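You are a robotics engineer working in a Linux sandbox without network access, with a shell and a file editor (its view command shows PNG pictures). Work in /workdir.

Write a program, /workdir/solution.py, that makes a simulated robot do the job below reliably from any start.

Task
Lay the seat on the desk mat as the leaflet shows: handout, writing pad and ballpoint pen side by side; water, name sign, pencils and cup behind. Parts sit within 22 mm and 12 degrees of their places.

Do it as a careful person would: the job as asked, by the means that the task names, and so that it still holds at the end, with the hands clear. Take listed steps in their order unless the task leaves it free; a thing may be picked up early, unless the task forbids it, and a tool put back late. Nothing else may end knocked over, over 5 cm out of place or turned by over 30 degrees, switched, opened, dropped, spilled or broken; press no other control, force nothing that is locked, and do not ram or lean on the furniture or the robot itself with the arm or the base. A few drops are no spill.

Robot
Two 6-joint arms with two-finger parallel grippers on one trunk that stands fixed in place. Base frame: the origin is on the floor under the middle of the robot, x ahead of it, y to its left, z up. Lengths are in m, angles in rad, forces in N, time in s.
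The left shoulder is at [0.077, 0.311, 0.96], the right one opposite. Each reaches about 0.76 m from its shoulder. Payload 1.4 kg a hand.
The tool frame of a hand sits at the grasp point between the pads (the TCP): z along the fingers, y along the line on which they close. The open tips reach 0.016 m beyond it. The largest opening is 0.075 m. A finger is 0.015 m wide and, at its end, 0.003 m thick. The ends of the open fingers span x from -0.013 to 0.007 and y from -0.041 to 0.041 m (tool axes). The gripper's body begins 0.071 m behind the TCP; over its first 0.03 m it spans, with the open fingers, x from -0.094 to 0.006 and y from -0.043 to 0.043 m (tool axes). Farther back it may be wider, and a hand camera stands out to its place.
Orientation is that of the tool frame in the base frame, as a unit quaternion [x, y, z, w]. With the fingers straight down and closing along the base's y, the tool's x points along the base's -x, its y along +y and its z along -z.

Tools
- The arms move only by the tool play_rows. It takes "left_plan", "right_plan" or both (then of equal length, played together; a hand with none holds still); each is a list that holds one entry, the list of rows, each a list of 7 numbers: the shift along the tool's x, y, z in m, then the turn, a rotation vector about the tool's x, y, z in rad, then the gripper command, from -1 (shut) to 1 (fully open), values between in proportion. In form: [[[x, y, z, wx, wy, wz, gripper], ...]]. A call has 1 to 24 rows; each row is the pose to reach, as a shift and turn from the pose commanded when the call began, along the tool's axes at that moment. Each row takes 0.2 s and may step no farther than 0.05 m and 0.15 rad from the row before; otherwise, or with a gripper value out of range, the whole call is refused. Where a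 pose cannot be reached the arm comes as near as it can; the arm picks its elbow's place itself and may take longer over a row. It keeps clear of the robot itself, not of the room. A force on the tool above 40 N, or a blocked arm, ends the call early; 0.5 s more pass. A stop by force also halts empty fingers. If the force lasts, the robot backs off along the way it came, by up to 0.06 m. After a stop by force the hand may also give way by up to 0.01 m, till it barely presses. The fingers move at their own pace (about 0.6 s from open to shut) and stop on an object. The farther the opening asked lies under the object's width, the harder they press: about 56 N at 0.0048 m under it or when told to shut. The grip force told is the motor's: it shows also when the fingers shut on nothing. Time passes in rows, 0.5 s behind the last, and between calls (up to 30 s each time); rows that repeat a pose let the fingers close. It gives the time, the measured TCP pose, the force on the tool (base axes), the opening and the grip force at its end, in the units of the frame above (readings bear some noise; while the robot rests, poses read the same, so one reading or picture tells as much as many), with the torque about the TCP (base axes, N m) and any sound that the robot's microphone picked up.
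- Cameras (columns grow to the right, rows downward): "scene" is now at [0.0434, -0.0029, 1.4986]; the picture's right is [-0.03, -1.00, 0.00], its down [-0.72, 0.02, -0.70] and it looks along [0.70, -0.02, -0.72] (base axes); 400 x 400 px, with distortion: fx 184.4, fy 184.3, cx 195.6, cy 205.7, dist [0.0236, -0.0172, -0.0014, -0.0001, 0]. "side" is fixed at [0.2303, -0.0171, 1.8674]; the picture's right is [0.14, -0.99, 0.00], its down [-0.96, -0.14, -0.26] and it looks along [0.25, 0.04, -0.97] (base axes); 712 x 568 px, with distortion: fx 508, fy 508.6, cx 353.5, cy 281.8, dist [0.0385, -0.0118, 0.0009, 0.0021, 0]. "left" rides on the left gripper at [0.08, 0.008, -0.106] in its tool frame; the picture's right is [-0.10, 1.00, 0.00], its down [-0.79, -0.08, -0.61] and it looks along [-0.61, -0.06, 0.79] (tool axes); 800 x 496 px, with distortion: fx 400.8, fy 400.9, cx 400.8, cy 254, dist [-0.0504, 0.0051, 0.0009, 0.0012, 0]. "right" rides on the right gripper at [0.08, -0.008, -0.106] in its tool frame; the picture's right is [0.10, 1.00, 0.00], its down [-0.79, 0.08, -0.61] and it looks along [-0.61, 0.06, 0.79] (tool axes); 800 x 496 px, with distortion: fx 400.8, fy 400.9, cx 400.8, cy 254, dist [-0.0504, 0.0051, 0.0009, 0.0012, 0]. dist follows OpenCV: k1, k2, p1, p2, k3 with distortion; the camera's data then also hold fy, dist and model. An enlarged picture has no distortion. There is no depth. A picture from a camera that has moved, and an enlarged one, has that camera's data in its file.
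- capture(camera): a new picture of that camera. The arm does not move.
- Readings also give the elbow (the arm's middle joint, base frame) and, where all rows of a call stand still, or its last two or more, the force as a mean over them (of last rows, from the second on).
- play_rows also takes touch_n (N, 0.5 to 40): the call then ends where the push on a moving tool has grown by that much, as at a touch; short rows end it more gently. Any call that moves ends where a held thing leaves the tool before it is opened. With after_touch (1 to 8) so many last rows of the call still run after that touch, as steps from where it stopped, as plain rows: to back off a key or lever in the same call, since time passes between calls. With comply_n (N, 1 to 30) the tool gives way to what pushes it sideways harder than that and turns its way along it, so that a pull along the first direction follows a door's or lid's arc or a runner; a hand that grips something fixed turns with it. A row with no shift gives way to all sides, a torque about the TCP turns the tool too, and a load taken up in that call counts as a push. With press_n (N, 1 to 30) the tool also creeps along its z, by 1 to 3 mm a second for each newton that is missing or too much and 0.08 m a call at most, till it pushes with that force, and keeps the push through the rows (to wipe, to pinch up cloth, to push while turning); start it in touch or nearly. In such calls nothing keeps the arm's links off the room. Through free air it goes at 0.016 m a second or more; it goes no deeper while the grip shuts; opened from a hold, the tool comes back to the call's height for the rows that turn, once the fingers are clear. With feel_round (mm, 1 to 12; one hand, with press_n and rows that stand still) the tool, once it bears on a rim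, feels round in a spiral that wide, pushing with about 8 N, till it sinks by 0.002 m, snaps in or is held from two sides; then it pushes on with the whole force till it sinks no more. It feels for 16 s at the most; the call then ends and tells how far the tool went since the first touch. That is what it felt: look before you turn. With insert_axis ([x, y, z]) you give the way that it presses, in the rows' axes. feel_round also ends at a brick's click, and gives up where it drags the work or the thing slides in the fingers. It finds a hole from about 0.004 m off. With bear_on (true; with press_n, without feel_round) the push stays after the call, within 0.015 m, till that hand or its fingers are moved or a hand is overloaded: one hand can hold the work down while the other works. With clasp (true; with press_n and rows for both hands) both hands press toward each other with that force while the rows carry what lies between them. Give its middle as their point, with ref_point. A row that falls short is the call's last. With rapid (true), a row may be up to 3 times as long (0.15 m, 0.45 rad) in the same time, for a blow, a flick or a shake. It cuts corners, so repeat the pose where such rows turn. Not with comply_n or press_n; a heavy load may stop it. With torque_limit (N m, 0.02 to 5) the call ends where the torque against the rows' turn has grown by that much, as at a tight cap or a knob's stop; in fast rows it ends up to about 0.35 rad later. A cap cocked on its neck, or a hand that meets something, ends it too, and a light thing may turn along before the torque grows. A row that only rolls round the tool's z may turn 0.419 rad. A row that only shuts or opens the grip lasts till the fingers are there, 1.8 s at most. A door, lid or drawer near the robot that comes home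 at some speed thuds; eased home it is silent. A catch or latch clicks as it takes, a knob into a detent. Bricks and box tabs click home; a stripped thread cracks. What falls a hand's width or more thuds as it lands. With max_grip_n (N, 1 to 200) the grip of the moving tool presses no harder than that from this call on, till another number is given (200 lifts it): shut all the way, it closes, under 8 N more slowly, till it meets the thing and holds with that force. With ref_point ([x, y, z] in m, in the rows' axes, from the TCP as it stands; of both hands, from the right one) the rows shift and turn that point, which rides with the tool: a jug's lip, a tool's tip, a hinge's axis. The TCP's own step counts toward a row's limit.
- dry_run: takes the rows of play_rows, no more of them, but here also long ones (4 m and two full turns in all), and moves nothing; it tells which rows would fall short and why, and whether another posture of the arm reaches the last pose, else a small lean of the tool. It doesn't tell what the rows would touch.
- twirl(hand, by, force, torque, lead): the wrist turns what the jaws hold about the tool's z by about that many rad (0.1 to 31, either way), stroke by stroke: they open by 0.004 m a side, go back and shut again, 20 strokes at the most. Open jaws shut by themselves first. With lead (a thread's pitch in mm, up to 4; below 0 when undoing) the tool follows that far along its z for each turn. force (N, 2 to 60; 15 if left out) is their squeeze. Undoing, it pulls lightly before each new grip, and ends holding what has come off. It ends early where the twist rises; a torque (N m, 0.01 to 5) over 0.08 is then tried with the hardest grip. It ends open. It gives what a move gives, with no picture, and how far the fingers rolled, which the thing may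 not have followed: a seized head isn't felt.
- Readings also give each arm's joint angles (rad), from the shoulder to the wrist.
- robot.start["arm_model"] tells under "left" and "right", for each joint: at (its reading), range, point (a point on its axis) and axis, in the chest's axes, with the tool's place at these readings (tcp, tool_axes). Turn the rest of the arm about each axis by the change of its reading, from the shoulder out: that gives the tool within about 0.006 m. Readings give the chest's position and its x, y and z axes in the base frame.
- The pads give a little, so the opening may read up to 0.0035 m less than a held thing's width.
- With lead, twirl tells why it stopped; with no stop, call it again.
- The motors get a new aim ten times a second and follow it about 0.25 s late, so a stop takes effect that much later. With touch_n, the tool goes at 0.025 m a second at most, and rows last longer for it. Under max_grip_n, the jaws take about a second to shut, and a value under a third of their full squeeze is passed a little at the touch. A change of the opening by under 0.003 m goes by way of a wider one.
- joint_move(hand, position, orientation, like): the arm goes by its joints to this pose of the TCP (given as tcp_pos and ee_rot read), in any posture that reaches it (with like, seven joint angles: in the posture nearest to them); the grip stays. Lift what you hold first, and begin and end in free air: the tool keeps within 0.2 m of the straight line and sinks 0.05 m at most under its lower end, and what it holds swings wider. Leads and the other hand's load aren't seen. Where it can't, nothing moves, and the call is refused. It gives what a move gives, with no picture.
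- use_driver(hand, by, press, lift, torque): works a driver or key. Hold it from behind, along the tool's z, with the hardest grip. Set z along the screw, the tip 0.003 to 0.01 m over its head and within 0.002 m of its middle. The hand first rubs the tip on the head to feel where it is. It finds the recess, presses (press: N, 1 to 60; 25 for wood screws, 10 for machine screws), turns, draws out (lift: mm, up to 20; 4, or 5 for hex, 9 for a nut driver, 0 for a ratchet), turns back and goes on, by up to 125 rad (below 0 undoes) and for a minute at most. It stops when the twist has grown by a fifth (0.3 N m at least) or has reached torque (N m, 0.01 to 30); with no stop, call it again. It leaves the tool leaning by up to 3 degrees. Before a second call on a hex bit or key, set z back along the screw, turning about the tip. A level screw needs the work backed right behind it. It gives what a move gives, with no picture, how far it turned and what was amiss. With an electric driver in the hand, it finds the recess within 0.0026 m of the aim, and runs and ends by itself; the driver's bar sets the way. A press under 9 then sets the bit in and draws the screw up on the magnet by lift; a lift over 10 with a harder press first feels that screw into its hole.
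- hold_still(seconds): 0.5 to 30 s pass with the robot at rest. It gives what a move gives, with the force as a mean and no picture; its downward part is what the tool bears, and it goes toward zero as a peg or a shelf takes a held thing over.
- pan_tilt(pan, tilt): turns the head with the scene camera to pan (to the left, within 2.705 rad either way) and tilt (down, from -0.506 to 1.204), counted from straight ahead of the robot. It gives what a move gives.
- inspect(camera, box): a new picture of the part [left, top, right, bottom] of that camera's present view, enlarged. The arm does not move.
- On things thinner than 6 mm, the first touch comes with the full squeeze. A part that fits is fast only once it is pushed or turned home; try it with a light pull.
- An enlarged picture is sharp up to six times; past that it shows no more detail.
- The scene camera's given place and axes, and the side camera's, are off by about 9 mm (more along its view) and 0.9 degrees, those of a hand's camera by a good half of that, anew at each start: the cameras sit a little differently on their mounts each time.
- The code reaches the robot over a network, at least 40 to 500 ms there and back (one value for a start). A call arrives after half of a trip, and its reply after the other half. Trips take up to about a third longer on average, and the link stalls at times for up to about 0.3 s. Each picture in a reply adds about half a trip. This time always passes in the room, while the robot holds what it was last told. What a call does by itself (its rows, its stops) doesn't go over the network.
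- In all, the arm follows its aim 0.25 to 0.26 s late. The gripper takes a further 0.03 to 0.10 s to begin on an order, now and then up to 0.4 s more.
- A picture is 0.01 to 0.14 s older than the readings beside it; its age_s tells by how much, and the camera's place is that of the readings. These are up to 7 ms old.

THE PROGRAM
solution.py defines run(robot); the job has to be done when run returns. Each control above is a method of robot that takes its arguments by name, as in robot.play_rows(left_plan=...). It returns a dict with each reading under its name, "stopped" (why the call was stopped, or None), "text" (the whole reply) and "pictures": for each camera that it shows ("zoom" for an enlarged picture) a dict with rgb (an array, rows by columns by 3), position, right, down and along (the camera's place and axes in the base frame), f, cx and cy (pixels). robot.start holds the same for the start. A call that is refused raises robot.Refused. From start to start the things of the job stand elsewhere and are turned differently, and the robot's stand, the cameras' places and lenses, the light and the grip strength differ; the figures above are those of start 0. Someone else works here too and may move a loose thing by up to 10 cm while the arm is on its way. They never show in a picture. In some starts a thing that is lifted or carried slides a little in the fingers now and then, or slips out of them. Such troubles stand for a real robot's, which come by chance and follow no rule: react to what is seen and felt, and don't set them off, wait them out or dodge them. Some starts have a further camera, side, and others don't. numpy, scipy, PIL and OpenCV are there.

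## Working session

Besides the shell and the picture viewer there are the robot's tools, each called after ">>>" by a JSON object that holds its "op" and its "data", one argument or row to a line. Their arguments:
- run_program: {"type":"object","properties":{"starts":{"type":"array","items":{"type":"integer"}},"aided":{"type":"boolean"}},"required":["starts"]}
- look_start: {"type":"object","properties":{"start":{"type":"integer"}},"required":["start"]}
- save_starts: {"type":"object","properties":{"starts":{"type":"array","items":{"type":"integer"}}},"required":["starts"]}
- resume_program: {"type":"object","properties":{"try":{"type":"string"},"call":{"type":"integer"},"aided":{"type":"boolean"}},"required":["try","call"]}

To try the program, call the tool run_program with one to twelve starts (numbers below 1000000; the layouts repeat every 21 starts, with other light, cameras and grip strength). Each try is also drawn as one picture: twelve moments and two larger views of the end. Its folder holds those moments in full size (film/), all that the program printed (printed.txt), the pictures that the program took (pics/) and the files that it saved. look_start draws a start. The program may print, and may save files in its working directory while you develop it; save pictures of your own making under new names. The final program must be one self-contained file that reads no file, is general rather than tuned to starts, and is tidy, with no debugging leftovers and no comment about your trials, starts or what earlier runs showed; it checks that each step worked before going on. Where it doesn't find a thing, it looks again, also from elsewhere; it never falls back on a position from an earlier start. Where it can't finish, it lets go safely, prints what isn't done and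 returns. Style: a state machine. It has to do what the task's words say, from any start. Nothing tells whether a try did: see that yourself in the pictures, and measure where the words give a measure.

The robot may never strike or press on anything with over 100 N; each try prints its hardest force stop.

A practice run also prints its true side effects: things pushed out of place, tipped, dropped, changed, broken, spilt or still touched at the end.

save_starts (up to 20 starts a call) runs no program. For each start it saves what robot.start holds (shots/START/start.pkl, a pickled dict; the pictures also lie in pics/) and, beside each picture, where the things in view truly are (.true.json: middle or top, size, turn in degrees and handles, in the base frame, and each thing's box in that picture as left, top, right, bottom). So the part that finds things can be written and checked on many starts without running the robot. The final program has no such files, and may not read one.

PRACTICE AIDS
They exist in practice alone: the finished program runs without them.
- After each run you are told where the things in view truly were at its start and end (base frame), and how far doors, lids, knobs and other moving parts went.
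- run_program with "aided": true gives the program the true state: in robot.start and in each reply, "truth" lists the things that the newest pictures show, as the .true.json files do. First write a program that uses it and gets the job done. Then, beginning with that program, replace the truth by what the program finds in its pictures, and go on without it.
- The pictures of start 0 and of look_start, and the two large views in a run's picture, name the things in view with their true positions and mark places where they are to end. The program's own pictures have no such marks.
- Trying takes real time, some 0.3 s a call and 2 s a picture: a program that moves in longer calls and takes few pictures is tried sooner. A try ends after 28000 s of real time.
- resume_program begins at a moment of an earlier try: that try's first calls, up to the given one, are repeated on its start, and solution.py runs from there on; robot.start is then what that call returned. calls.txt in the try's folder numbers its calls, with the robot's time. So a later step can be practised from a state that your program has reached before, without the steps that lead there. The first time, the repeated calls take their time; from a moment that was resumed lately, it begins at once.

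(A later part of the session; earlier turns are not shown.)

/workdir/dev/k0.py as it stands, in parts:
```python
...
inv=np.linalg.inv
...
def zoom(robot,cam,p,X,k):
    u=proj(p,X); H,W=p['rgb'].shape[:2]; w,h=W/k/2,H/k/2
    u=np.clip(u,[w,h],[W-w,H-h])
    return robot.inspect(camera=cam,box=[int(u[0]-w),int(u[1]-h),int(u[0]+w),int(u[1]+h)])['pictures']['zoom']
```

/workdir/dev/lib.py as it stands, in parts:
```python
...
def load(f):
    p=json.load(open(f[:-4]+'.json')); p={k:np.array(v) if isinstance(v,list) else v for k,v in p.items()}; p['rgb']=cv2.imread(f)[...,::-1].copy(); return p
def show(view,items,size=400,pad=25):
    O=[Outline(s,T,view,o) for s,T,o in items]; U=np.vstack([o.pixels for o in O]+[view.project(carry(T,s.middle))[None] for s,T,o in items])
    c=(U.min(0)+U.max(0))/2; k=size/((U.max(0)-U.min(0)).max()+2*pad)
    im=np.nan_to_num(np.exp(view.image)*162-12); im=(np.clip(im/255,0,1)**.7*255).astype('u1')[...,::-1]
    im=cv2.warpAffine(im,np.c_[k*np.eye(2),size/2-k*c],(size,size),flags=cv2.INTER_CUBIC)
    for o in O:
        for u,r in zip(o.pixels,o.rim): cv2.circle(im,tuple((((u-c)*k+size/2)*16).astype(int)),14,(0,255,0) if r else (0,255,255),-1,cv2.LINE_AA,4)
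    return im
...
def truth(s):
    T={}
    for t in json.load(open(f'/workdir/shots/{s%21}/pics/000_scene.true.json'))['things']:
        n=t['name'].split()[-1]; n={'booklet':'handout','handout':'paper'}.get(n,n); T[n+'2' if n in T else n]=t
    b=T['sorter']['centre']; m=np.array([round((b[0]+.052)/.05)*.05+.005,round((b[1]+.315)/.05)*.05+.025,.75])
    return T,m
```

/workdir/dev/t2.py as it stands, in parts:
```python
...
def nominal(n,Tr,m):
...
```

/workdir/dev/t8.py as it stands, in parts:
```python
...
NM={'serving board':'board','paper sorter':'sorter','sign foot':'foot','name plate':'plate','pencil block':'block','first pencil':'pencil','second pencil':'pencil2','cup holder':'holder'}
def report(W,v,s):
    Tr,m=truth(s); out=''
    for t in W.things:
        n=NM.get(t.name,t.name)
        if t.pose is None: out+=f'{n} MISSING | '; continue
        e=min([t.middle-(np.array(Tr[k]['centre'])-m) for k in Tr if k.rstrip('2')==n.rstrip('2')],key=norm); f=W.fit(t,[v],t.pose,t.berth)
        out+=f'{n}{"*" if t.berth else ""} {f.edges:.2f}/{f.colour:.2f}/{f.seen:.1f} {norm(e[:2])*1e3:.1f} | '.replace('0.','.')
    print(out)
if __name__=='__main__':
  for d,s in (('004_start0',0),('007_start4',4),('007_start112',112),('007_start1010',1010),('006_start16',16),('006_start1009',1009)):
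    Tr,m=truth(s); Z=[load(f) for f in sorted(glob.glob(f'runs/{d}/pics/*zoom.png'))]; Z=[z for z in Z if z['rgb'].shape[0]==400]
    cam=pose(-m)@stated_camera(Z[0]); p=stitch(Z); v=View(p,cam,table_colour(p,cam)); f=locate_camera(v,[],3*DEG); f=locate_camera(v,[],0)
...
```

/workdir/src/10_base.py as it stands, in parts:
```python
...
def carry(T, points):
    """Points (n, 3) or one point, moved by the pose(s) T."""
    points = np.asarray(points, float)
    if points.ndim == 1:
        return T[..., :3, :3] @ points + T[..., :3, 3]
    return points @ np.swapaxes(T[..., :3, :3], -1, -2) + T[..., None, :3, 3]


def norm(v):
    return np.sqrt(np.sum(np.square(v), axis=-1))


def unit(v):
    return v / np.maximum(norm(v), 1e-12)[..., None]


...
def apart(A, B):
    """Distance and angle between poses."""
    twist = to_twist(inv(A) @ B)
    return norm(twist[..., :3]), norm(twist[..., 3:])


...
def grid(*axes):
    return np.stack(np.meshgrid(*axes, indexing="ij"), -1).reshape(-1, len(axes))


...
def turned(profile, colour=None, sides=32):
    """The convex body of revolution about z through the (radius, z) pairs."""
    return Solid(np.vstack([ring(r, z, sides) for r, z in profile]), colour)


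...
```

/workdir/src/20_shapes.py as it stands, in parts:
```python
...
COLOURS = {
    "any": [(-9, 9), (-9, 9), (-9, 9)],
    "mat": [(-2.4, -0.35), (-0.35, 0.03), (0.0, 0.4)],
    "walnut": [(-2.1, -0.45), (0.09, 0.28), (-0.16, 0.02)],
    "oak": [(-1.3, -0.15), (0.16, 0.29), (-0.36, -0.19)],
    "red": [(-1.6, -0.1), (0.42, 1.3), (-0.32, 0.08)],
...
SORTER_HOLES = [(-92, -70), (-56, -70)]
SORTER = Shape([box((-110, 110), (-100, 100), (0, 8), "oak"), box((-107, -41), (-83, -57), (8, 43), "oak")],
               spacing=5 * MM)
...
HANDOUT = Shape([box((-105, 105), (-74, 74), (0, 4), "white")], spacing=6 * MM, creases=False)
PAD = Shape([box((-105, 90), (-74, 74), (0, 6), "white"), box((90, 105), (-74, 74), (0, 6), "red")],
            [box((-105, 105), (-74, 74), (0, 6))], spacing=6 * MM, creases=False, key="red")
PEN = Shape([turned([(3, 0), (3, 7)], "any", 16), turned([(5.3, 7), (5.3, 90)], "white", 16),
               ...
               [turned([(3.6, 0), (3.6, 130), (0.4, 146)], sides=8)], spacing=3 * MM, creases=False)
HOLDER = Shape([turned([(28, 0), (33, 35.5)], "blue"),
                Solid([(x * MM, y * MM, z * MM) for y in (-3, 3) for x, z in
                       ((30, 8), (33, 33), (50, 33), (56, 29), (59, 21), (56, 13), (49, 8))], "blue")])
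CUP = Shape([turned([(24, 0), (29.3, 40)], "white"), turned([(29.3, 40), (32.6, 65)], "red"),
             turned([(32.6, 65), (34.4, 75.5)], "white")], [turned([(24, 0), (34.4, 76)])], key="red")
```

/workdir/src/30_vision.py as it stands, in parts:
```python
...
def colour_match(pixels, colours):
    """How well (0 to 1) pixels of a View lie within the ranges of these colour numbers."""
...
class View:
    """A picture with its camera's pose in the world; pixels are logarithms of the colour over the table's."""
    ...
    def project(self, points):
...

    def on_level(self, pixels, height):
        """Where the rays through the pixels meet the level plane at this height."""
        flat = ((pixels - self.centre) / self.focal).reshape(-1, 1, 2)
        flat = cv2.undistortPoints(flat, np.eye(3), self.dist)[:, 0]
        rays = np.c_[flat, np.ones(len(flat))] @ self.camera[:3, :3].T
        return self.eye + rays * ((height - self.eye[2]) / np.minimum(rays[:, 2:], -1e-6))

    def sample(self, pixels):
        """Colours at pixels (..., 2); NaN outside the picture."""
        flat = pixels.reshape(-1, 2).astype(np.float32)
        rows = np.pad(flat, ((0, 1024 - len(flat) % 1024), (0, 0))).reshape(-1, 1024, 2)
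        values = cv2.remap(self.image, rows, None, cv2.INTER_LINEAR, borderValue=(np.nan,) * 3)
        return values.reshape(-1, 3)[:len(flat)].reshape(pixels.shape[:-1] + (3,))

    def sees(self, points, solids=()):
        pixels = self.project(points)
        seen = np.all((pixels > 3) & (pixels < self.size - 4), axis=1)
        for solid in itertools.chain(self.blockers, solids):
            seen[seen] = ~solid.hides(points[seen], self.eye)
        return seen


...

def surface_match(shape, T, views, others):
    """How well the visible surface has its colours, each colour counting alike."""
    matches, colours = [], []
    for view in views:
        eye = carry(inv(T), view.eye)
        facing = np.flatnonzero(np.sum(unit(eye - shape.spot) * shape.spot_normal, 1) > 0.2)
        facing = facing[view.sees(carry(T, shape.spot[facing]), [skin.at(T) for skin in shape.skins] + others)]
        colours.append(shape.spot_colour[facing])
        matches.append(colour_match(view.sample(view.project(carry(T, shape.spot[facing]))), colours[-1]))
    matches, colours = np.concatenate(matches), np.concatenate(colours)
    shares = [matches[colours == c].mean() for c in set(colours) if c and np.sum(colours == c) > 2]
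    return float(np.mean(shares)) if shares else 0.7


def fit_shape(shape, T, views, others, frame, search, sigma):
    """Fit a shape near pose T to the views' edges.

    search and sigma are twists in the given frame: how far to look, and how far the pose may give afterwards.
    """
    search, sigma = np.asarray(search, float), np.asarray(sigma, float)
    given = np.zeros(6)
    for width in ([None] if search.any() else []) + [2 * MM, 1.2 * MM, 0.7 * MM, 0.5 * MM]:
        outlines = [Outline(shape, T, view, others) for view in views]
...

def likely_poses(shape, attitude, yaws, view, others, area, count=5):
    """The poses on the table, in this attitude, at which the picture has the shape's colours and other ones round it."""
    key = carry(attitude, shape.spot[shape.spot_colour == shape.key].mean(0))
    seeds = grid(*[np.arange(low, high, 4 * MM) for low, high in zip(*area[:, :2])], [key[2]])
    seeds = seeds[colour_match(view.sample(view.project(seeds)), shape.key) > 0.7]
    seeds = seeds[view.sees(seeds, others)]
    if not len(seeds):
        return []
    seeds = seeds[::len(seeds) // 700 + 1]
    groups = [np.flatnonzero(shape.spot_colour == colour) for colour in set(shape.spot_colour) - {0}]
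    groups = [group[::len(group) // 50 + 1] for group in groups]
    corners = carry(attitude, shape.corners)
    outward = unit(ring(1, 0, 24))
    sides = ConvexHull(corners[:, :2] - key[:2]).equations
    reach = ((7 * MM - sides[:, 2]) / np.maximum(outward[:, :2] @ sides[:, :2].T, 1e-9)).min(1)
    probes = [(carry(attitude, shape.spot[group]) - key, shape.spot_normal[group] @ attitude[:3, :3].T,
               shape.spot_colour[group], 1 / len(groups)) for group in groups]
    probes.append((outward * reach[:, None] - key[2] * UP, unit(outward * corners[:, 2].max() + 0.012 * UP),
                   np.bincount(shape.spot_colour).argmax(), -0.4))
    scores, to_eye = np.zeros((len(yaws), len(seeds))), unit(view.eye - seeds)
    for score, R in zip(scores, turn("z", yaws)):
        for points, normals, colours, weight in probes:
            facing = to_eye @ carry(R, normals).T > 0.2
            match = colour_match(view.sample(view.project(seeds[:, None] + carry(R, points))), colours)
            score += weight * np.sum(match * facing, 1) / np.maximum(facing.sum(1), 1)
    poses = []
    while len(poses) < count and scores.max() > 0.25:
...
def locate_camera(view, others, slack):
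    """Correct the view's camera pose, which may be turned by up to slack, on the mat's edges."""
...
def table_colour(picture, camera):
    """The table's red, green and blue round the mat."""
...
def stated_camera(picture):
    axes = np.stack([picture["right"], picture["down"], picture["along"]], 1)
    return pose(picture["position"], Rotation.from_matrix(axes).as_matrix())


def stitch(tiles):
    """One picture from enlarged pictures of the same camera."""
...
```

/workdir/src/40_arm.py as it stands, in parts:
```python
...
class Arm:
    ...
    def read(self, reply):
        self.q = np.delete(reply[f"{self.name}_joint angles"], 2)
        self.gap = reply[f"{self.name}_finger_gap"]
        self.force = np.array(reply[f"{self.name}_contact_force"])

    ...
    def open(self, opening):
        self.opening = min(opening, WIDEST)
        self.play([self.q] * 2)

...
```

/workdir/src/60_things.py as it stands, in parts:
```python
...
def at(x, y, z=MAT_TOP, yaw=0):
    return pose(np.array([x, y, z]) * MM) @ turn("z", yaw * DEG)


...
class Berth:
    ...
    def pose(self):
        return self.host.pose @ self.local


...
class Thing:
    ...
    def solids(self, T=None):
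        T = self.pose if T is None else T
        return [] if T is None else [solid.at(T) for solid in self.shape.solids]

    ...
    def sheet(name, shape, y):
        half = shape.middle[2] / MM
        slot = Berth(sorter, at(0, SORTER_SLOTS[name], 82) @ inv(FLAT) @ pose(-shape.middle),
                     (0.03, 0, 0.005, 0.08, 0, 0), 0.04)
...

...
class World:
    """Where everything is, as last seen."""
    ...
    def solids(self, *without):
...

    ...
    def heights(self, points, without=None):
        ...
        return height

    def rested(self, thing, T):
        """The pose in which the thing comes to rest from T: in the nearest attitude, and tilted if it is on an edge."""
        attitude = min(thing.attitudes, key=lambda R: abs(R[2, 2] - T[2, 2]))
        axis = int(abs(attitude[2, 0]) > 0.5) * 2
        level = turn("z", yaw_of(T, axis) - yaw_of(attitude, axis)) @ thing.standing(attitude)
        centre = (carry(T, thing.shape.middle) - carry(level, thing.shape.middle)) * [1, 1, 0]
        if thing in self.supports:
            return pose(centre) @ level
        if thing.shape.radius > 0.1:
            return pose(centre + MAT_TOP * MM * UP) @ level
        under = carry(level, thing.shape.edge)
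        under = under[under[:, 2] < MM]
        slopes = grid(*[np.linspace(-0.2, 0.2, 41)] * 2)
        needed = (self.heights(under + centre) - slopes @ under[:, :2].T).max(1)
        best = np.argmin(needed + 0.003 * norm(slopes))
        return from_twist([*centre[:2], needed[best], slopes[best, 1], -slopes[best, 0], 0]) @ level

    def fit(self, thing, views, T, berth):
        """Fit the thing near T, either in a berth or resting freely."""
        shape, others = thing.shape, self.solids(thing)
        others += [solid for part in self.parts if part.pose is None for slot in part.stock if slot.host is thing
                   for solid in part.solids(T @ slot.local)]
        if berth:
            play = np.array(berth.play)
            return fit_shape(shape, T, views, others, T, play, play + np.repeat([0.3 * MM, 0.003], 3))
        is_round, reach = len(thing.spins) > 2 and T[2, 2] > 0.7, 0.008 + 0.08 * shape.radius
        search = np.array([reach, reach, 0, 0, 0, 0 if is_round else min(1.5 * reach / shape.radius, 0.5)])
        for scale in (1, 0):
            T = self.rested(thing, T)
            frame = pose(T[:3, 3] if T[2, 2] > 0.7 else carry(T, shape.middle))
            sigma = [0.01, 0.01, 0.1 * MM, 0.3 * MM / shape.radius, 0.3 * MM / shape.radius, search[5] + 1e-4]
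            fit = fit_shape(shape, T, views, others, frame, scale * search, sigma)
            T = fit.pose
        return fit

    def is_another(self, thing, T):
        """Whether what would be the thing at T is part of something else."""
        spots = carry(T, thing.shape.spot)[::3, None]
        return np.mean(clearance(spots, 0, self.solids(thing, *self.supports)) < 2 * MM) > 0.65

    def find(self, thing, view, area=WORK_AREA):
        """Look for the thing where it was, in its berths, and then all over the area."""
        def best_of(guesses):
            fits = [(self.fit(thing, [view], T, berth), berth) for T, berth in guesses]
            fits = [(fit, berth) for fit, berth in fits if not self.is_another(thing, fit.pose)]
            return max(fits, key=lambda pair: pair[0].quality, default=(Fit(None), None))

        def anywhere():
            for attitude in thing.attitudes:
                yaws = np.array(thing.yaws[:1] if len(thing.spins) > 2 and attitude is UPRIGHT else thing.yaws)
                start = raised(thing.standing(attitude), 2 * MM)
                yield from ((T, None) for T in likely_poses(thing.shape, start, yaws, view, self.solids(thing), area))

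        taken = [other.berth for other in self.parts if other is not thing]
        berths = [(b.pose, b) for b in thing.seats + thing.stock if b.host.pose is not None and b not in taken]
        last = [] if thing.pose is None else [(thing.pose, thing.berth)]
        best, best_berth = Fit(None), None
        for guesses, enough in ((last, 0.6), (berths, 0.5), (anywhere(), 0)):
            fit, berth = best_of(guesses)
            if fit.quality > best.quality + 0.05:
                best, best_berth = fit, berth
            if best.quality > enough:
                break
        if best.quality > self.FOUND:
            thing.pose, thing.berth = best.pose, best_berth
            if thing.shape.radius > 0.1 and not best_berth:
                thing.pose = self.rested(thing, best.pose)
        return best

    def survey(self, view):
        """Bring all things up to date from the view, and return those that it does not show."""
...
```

View /workdir/pics/a.png

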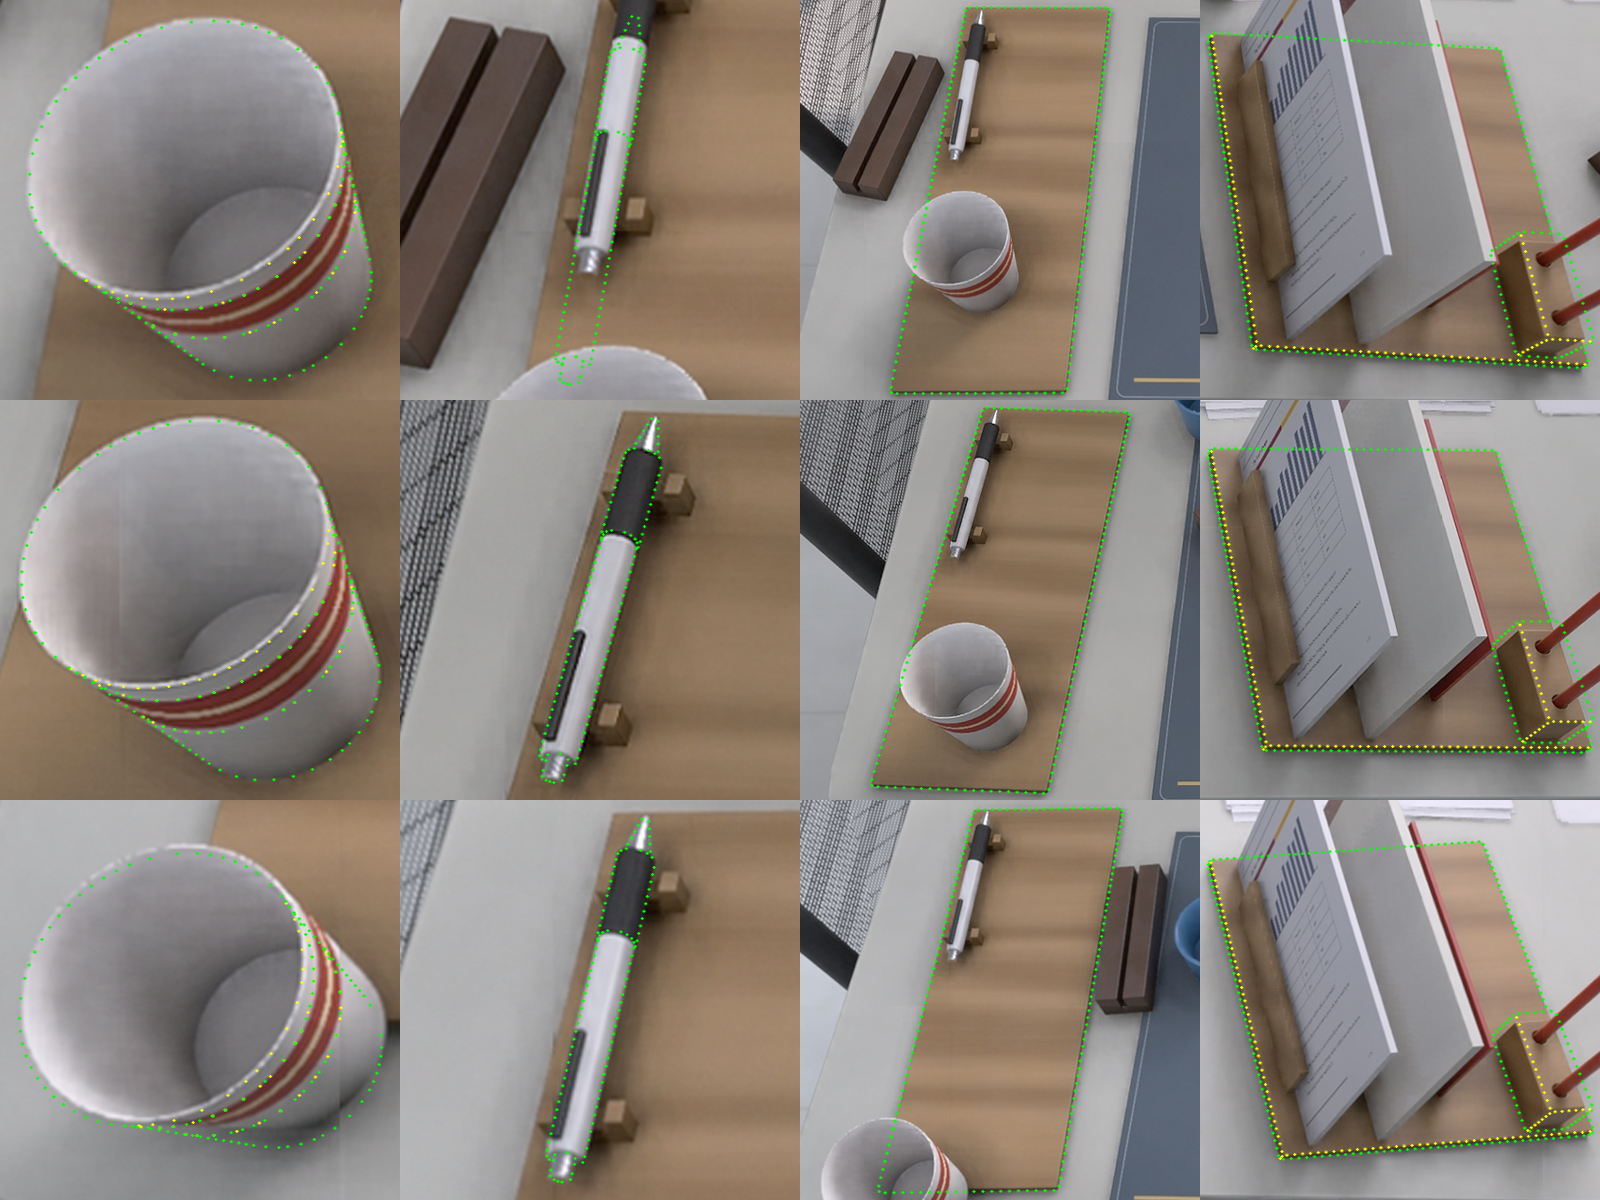

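```bash
cd /workdir && python - <<'E'
s=open('src/30_vision.py').read()
i=s.index("    seeds = grid(*[np.arange(low, high, 4 * MM)"); j=s.index("    groups = [np.flatnonzero")
s=s[:i]+'''    step = 12 * MM if shape.radius > 0.1 else 4 * MM
    seeds = grid(*[np.arange(low, high, step) for low, high in zip(*area[:, :2])], [key[2]])
    if len(seeds) * len(yaws) > 50000:
        seeds = seeds[colour_match(view.sample(view.project(seeds)), shape.key) > 0.7]
    seeds = seeds[view.sees(view.eye + 1.2 * (seeds - view.eye), lookalikes)]
    if not len(seeds):
        return []
    seeds = seeds[::len(seeds) * len(yaws) // 50000 + 1]
'''+s[j:]
s=s.replace("def likely_poses(shape, attitude, yaws, view, others, area","def likely_poses(shape, attitude, yaws, view, lookalikes, area")
open('src/30_vision.py','w').write(s)
s=open('src/60_things.py').read()
s=s.replace('''        def anywhere():
''','''        def anywhere():
            alike = self.solids(thing, *[other for other in self.things if other.shape.key != thing.shape.key])
''').replace("view, self.solids(thing), area))","view, alike, area))")
s=s.replace('''        for guesses, enough in ((last, 0.6), (berths, 0.5), (anywhere(), 0)):
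''','''        for guesses in (last, berths, anywhere()) if thing.berth else (last + berths, anywhere()):
''').replace("if best.quality > enough:","if best.quality > 0.55:").replace("key=lambda pair: pair[0].quality, default","key=lambda pair: pair[0].quality * (1.2 if pair[1] else 1), default")
s=s.replace("def rested(self, thing, T):","def rested(self, thing, T, steadiness=0.003):").replace("needed + 0.003 * norm(slopes)","needed + steadiness * norm(slopes)")
i=s.index("        for scale in (1, 0):"); j=s.index("    def is_another")
s=s[:i]+'''        sigma = [0.01, 0.01, 0.1 * MM, 0.3 * MM / shape.radius, 0.3 * MM / shape.radius, search[5] + 1e-4]

        def fit_from(start, scale):
            frame = pose(start[:3, 3] if start[2, 2] > 0.7 else carry(start, shape.middle))
            return fit_shape(shape, start, views, others, frame, scale * search, sigma)

        T = fit_from(self.rested(thing, T), 1).pose
        level, tipped = (self.rested(thing, T, steadiness) for steadiness in (0.008, -0.01))
        starts = [level, tipped] if T[2, 2] > 0.7 and apart(level, tipped)[1] > 2 * DEG else [level]
        return max((fit_from(start, 0.4) for start in starts), key=lambda fit: fit.quality)

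'''+s[j:]
open('src/60_things.py','w').write(s)
s=open('src/20_shapes.py').read().replace("box((-107, -41), (-83, -57), (8, 43)","box((-106, -42), (-82, -58), (8, 43)"); open('src/20_shapes.py','w').write(s)
E
python dev/t8.py
```

```text
0 ['cup'] 5.2 2.4
board .88/.84/1.0 .9 | sorter .87/.76/.9 .8 | handout* .92/.99/.8 .7 | pad* .93/.46/.7 .4 | pen* .92/.86/1.0 1.2 | foot .93/.91/1.0 .3 | plate* .96/.87/.6 .8 | bottle .75/.86/1.0 .5 | block .98/.65/1.0 .4 | pencil* .94/.87/.7 1.4 | pencil2* .90/.92/.7 .3 | holder .84/.97/1.0 1.1 | cup MISSING | 
4 ['bottle'] 7.0 3.4
board .99/.97/.9 .5 | sorter .82/.77/.9 .6 | handout* .95/.85/.7 .4 | pad* .94/.78/.6 .9 | pen* .82/.84/1.0 1.4 | foot .94/.89/1.0 .6 | plate* .85/.67/.5 .8 | bottle MISSING | block .81/.73/1.0 .6 | pencil* .96/.89/.7 2.1 | pencil2* .86/.84/.7 2.0 | holder .62/.95/1.0 .2 | cup .77/.73/1.0 .5 | 
112 [] 4.9 1.0
board .99/.94/.8 .5 | sorter .82/.80/.9 1.0 | handout* .96/.89/.7 .4 | pad* .94/.47/.7 .2 | pen* .84/.85/1.0 1.4 | foot .98/.77/1.0 .5 | plate* .90/.88/.6 .7 | bottle .84/.84/1.0 1.1 | block .95/.95/1.0 .6 | pencil* .99/.84/.7 .8 | pencil2* .99/.82/.7 1.2 | holder .76/.97/1.0 1.3 | cup .82/.71/1.0 .1 | 
1010 [] 8.8 7.2
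board .98/.95/.9 .5 | sorter .84/.51/.9 .4 | handout* .91/.90/.8 .6 | pad* .95/.48/.7 .7 | pen* .92/.87/1.0 .8 | foot .98/.91/1.0 .2 | plate* .92/.76/.5 4.8 | bottle .59/.81/.9 1.3 | block .83/.84/1.0 .4 | pencil* 1.00/.91/.7 1.7 | pencil2* .99/.89/.7 1.7 | holder .81/.97/1.0 .8 | cup .74/.77/1.0 .8 | 
16 [] 5.4 0.8
board .99/.96/1.0 .4 | sorter .83/.76/.9 1.0 | handout* .96/.87/.7 1.0 | pad* .93/.48/.6 .8 | pen* .88/.83/1.0 1.5 | foot .96/.87/1.0 .4 | plate* 1.00/.74/.5 .8 | bottle .91/.90/1.0 .4 | block .84/.89/.9 .2 | pencil* .97/.95/.7 1.5 | pencil2* 1.00/.88/.7 2.0 | holder .66/.95/1.0 2.5 | cup .86/.73/1.0 .4 | 
1009 ['cup'] 6.1 2.7
board .84/.88/1.0 .4 | sorter .83/.69/.9 .5 | handout* .92/.87/.7 .8 | pad* .96/.48/.6 .7 | pen* .83/.84/1.0 1.3 | foot .83/.76/1.0 .6 | plate* .92/.76/.5 2.9 | bottle .76/.86/1.0 .4 | block .91/.90/1.0 .7 | pencil* .96/.91/.7 1.0 | pencil2* .94/.85/.7 1.3 | holder .77/.94/1.0 1.1 | cup MISSING | 
```

```bash
cd /workdir && python - <<'E'
s=open('src/60_things.py').read()
i=s.index("        sigma = [0.01, 0.01, 0.1 * MM"); j=s.index("    def is_another")
s=s[:i]+'''        sigma = np.array([0.01, 0.01, 0.1 * MM, 0.3 * MM / shape.radius, 0.3 * MM / shape.radius, search[5] + 1e-4])
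        for scale in (1, 0.3):
            T = self.rested(thing, T)
            frame = pose(T[:3, 3] if T[2, 2] > 0.7 else carry(T, shape.middle))
            fit = fit_shape(shape, T, views, others, frame, scale * search, sigma)
            T = fit.pose
        if T[2, 2] > 0.7 and shape.radius < 0.1 and np.ptp(self.heights(carry(T, shape.cloud))) > 2 * MM:
            tipping = np.array([0.004, 0.004, 0, 0.15, min(0.15, 0.008 / shape.corners[:, 0].max()), 0])
            tipped = fit_shape(shape, T, views, others, T @ pose(1.6 * shape.middle * UP), tipping, sigma + tipping)
            if tipped.quality > fit.quality + 0.04:
                return tipped
        return fit

'''+s[j:]
s=s.replace("def rested(self, thing, T, steadiness=0.003):","def rested(self, thing, T):").replace("needed + steadiness * norm(slopes)","needed + 0.003 * norm(slopes)")
open('src/60_things.py','w').write(s)
s=open('src/20_shapes.py').read()
s=s.replace('[box((-105, 90), (-74, 74), (0, 6), "white"), box((90, 105), (-74, 74), (0, 6), "red")]','[box((-105, 105), (-74, 74), (0, 5.8), "white"), box((88, 105), (-74, 74), (5.8, 6), "wine")]').replace('spacing=6 * MM, creases=False, key="red")','spacing=6 * MM, creases=False, key="wine")')
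s=s.replace('    "blue":','    "wine": [(-1.6, -0.1), (0.2, 1.0), (-0.15, 0.12)],\n    "blue":')
s=s.replace('turned([(29.3, 40), (32.6, 65)], "red"),\n             turned([(32.6, 65), (34.4, 75.5)], "white")]','turned([(29.3, 40), (32.4, 64)], "red"),\n             turned([(32.4, 64), (34.4, 75.5)], "white")]')
open('src/20_shapes.py','w').write(s)
E
cat > dev/t6.py <<'E'
from t8 import *
ims=[]
for d,s,NN in (('004_start0',0,('cup','holder')),('007_start4',4,('bottle','holder')),('006_start16',16,('holder','pad')),('006_start1009',1009,('cup','bottle'))):
    Tr,m=truth(s); Z=[load(f) for f in sorted(glob.glob(f'runs/{d}/pics/*zoom.png'))]; Z=[z for z in Z if z['rgb'].shape[0]==400]
    cam=pose(-m)@stated_camera(Z[0]); p=stitch(Z); v=View(p,cam,table_colour(p,cam)); f=locate_camera(v,[],3*DEG); f=locate_camera(v,[],0)
    W=World(); W.survey(v); report(W,v,s); N={NM.get(t.name,t.name):t for t in W.things}
    for n in NN:
        t=N[n]; sh,T=nominal(n,Tr,m)
        if t.pose is None: print(n,'cands',[(P[:2,3]-T[:2,3]).round(3)*1e3 for P in likely_poses(sh,np.eye(4),np.zeros(1),v,[],WORK_AREA)])
        f=W.fit(t,[v],T if t.pose is None else t.pose,t.berth); ims.append(show(v,[(sh,f.pose,W.solids(t))],400,8))
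        if t.pose is None: print(n,f.edges,f.colour,f.seen)
sheet(ims)
E
python dev/t6.py
```

```text
board .88/.84/1.0 .9 | sorter .88/.76/.9 .8 | handout* .92/.99/.8 .7 | pad MISSING | pen* .92/.86/1.0 1.3 | foot .93/.91/1.0 .3 | plate* .96/.82/.6 .7 | bottle .75/.86/1.0 .5 | block .98/.66/1.0 .4 | pencil* .94/.87/.7 1.4 | pencil2* .91/.92/.7 .7 | holder .84/.97/1.0 1.1 | cup MISSING | 
cup cands [array([ 260., -736.]), array([ 104., -752.]), array([ 144., -772.]), array([  64., -752.]), array([ 124., -772.])]
cup 0.8901913183373075 0.7420990467071533 0.9946524064171123
board .99/.97/.9 .5 | sorter .82/.77/.9 .6 | handout* .95/.85/.7 .4 | pad* .85/.86/.6 .7 | pen* .82/.84/1.0 1.5 | foot .94/.89/1.0 .6 | plate* .85/.66/.5 .9 | bottle MISSING | block .81/.73/1.0 .6 | pencil* .97/.89/.7 2.0 | pencil2* .86/.84/.7 2.0 | holder .62/.95/1.0 .2 | cup .87/.70/1.0 .6 | 
bottle cands [array([0., 1.]), array([ 40., 309.]), array([ 16., 305.]), array([ 32., 333.]), array([ 56., 325.])]
bottle 0.49606550917937065 0.7511658072471619 1.0
board .99/.96/1.0 .4 | sorter .83/.76/.9 1.0 | handout* .96/.87/.8 .9 | pad* .83/.79/.6 .9 | pen* .87/.83/1.0 1.5 | foot .96/.87/1.0 .4 | plate* 1.00/.74/.5 .8 | bottle .91/.90/1.0 .4 | block .84/.89/.9 .2 | pencil* .97/.94/.7 1.4 | pencil2* 1.00/.88/.7 2.0 | holder .67/.93/1.0 1.8 | cup .88/.72/1.0 .6 | 
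board .84/.88/1.0 .4 | sorter .83/.70/.9 .5 | handout* .92/.87/.7 .8 | pad* .86/.77/.6 .6 | pen* .83/.84/1.0 1.4 | foot .93/.76/1.0 .8 | plate* .89/.78/.5 .5 | bottle .76/.86/1.0 .4 | block .91/.90/1.0 .7 | pencil* .98/.91/.7 .8 | pencil2* .95/.83/.7 1.2 | holder .75/.94/1.0 1.1 | cup MISSING | 
cup cands [array([  87., -801.]), array([  99., -817.]), array([  55., -813.]), array([  43., -793.]), array([311., -97.])]
cup 0.8031568644355186 0.8535170555114746 0.9945054945054945
```

View /workdir/pics/a.png

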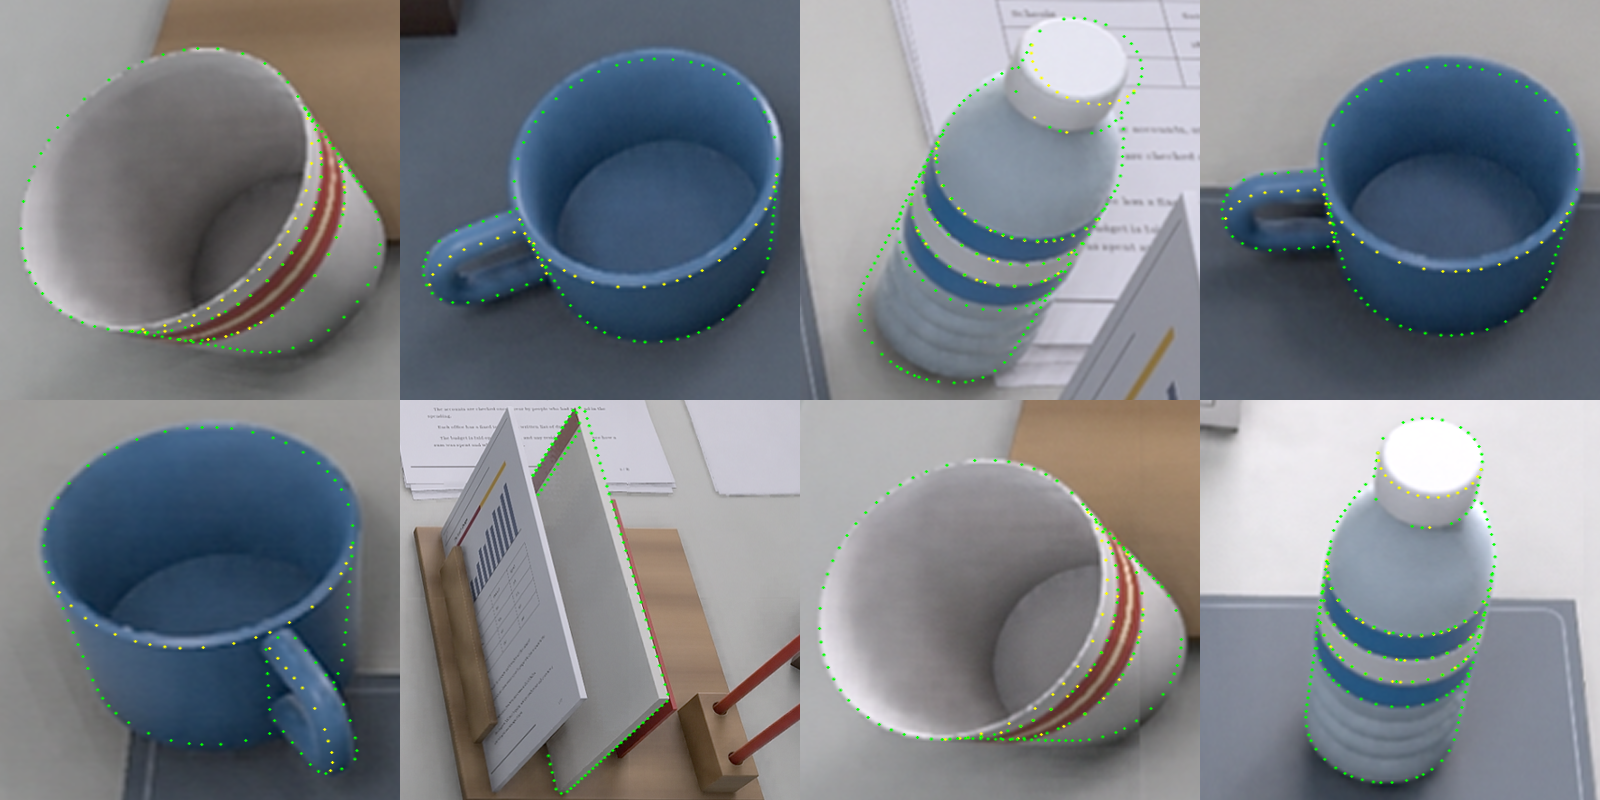

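```bash
cd /workdir && python - <<'E'
s=open('src/60_things.py').read()
s=s.replace("and np.ptp(self.heights(carry(T, shape.cloud))) > 2 * MM:","and fit.edges < 0.92:")
open('src/60_things.py','w').write(s)
s=open('src/20_shapes.py').read()
s=s.replace('turned([(28, 0), (33, 35.5)], "blue")','turned([(28, 0), (33.2, 35.5), (32.2, 37.5)], "blue")').replace('(56, 13), (49, 8))], "blue")])','(56, 13), (49, 8))], "blue")],\n               creases=False)')
open('src/20_shapes.py','w').write(s)
s=open('src/30_vision.py').read()
i=s.index("def surface_match"); j=s.index("def fit_shape")
s=s[:i]+'''def surface_match(shape, T, views, others):
    """How well the visible surface has its colours; each colour counts alike unless little of it shows."""
    shown, matched = np.zeros((2, len(COLOURS)))
    for view in views:
        facing = np.sum(unit(carry(inv(T), view.eye) - shape.spot) * shape.spot_normal, 1) - 0.2
        chosen = np.flatnonzero((facing > 0) & (shape.spot_colour > 0))
        chosen = chosen[view.sees(carry(T, shape.spot[chosen]), [skin.at(T) for skin in shape.skins] + others)]
        colours = shape.spot_colour[chosen]
        match = colour_match(view.sample(view.project(carry(T, shape.spot[chosen]))), colours)
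        np.add.at(shown, colours, facing[chosen])
        np.add.at(matched, colours, facing[chosen] * match)
    return float((np.sum(matched / (shown + 5)) + 0.05) / (np.sum(shown / (shown + 5)) + 0.1))


'''+s[j:]
s=s.replace('''    step = 12 * MM if''','''    view = view.without(lookalikes)
    step = 12 * MM if''').replace("    seeds = seeds[view.sees(view.eye + 1.2 * (seeds - view.eye), lookalikes)]\n","    seeds = seeds[view.sees(seeds)]\n")
s=s.replace("np.bincount(shape.spot_colour).argmax(), -0.4))","shape.key, -0.4))").replace("area, count=5)","area, count=6)")
s=s.replace('''    def sees(self, points, solids=()):''','''    def without(self, solids):
        """The view with these solids painted out."""
        covered = np.zeros(self.image.shape[:2], np.uint8)
        for solid in solids:
            corners = np.clip(self.project(solid.corners), -5000, 5000).astype(np.int32)
            cv2.fillConvexPoly(covered, cv2.convexHull(corners), 1)
        view = copy.copy(self)
        view.image = np.where(covered[..., None], np.float32(np.nan), self.image)
        return view

    def sees(self, points, solids=()):''')
i=s.index("    def on_level"); j=s.index("    def sample")
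s=s[:i]+s[j:]
open('src/30_vision.py','w').write(s)
E
python dev/t8.py
```

```text
0 [] 9.3 3.6
board 1.00/.92/.8 .8 | sorter .87/.72/.9 .8 | handout* .92/.91/.8 .7 | pad* .79/.76/.8 .4 | pen* .92/.89/1.0 1.2 | foot .93/.89/1.0 .3 | plate* .96/.87/.6 .8 | bottle .75/.88/1.0 .5 | block .98/.89/1.0 .4 | pencil* .94/.92/.7 1.4 | pencil2* .90/.89/.7 .3 | holder .84/.94/1.0 1.2 | cup .82/.64/1.0 2.1 | 
4 ['name plate'] 5.7 1.2
board .99/.93/.9 .5 | sorter .82/.78/.9 .6 | handout* .95/.84/.7 .4 | pad* .85/.87/.6 .8 | pen* .82/.86/1.0 1.5 | foot .94/.89/1.0 .6 | plate MISSING | bottle .75/.89/1.0 1.5 | block .81/.72/1.0 .6 | pencil* .96/.84/.7 2.1 | pencil2* .86/.81/.7 2.0 | holder .73/.90/1.0 1.2 | cup .94/.79/.9 2.2 | 
112 [] 7.4 0.9
board .99/.92/.8 .5 | sorter .82/.81/.9 1.0 | handout* .96/.88/.7 .4 | pad* .81/.72/.7 .2 | pen* .84/.89/1.0 1.4 | foot .98/.80/1.0 .5 | plate* .93/.86/.6 .7 | bottle .84/.87/1.0 1.1 | block .95/.91/1.0 .6 | pencil* .99/.91/.7 .8 | pencil2* .99/.88/.7 1.2 | holder .87/.93/1.0 1.1 | cup .82/.75/1.0 .3 | 
1010 ['paper sorter'] 8.2 2.2
board .97/.91/.9 .5 | sorter .84/.48/.9 .3 | handout* .91/.89/.8 .6 | pad* .84/.72/.7 .6 | pen* .92/.87/1.0 .8 | foot .98/.89/1.0 .2 | plate* .92/.79/.5 4.8 | bottle .80/.88/.9 2.0 | block .73/.83/1.0 .8 | pencil* .99/.89/.7 1.7 | pencil2* 1.00/.89/.7 1.7 | holder .85/.93/1.0 1.0 | cup .88/.82/.9 2.8 | 
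16 [] 6.4 0.8
board .99/.93/1.0 .4 | sorter .83/.77/.9 1.0 | handout* .96/.85/.7 1.0 | pad* .83/.84/.6 .9 | pen* .87/.86/1.0 1.5 | foot .96/.91/1.0 .4 | plate* 1.00/.78/.5 .8 | bottle .91/.89/1.0 .4 | block .84/.86/.9 .2 | pencil* 1.00/.92/.7 2.0 | pencil2* .97/.92/.7 1.5 | holder .73/.92/1.0 1.4 | cup .92/.78/.9 2.2 | 
1009 [] 6.9 1.2
board .94/.92/.9 .4 | sorter .83/.70/.9 .5 | handout* .92/.86/.7 .8 | pad* .86/.82/.6 .6 | pen* .83/.88/1.0 1.4 | foot .93/.90/1.0 .8 | plate* .92/.77/.5 3.1 | bottle .76/.88/1.0 .4 | block .91/.86/1.0 .7 | pencil* .96/.89/.7 1.0 | pencil2* .94/.91/.7 1.3 | holder .84/.91/1.0 1.4 | cup .80/.79/1.0 2.4 | 
```

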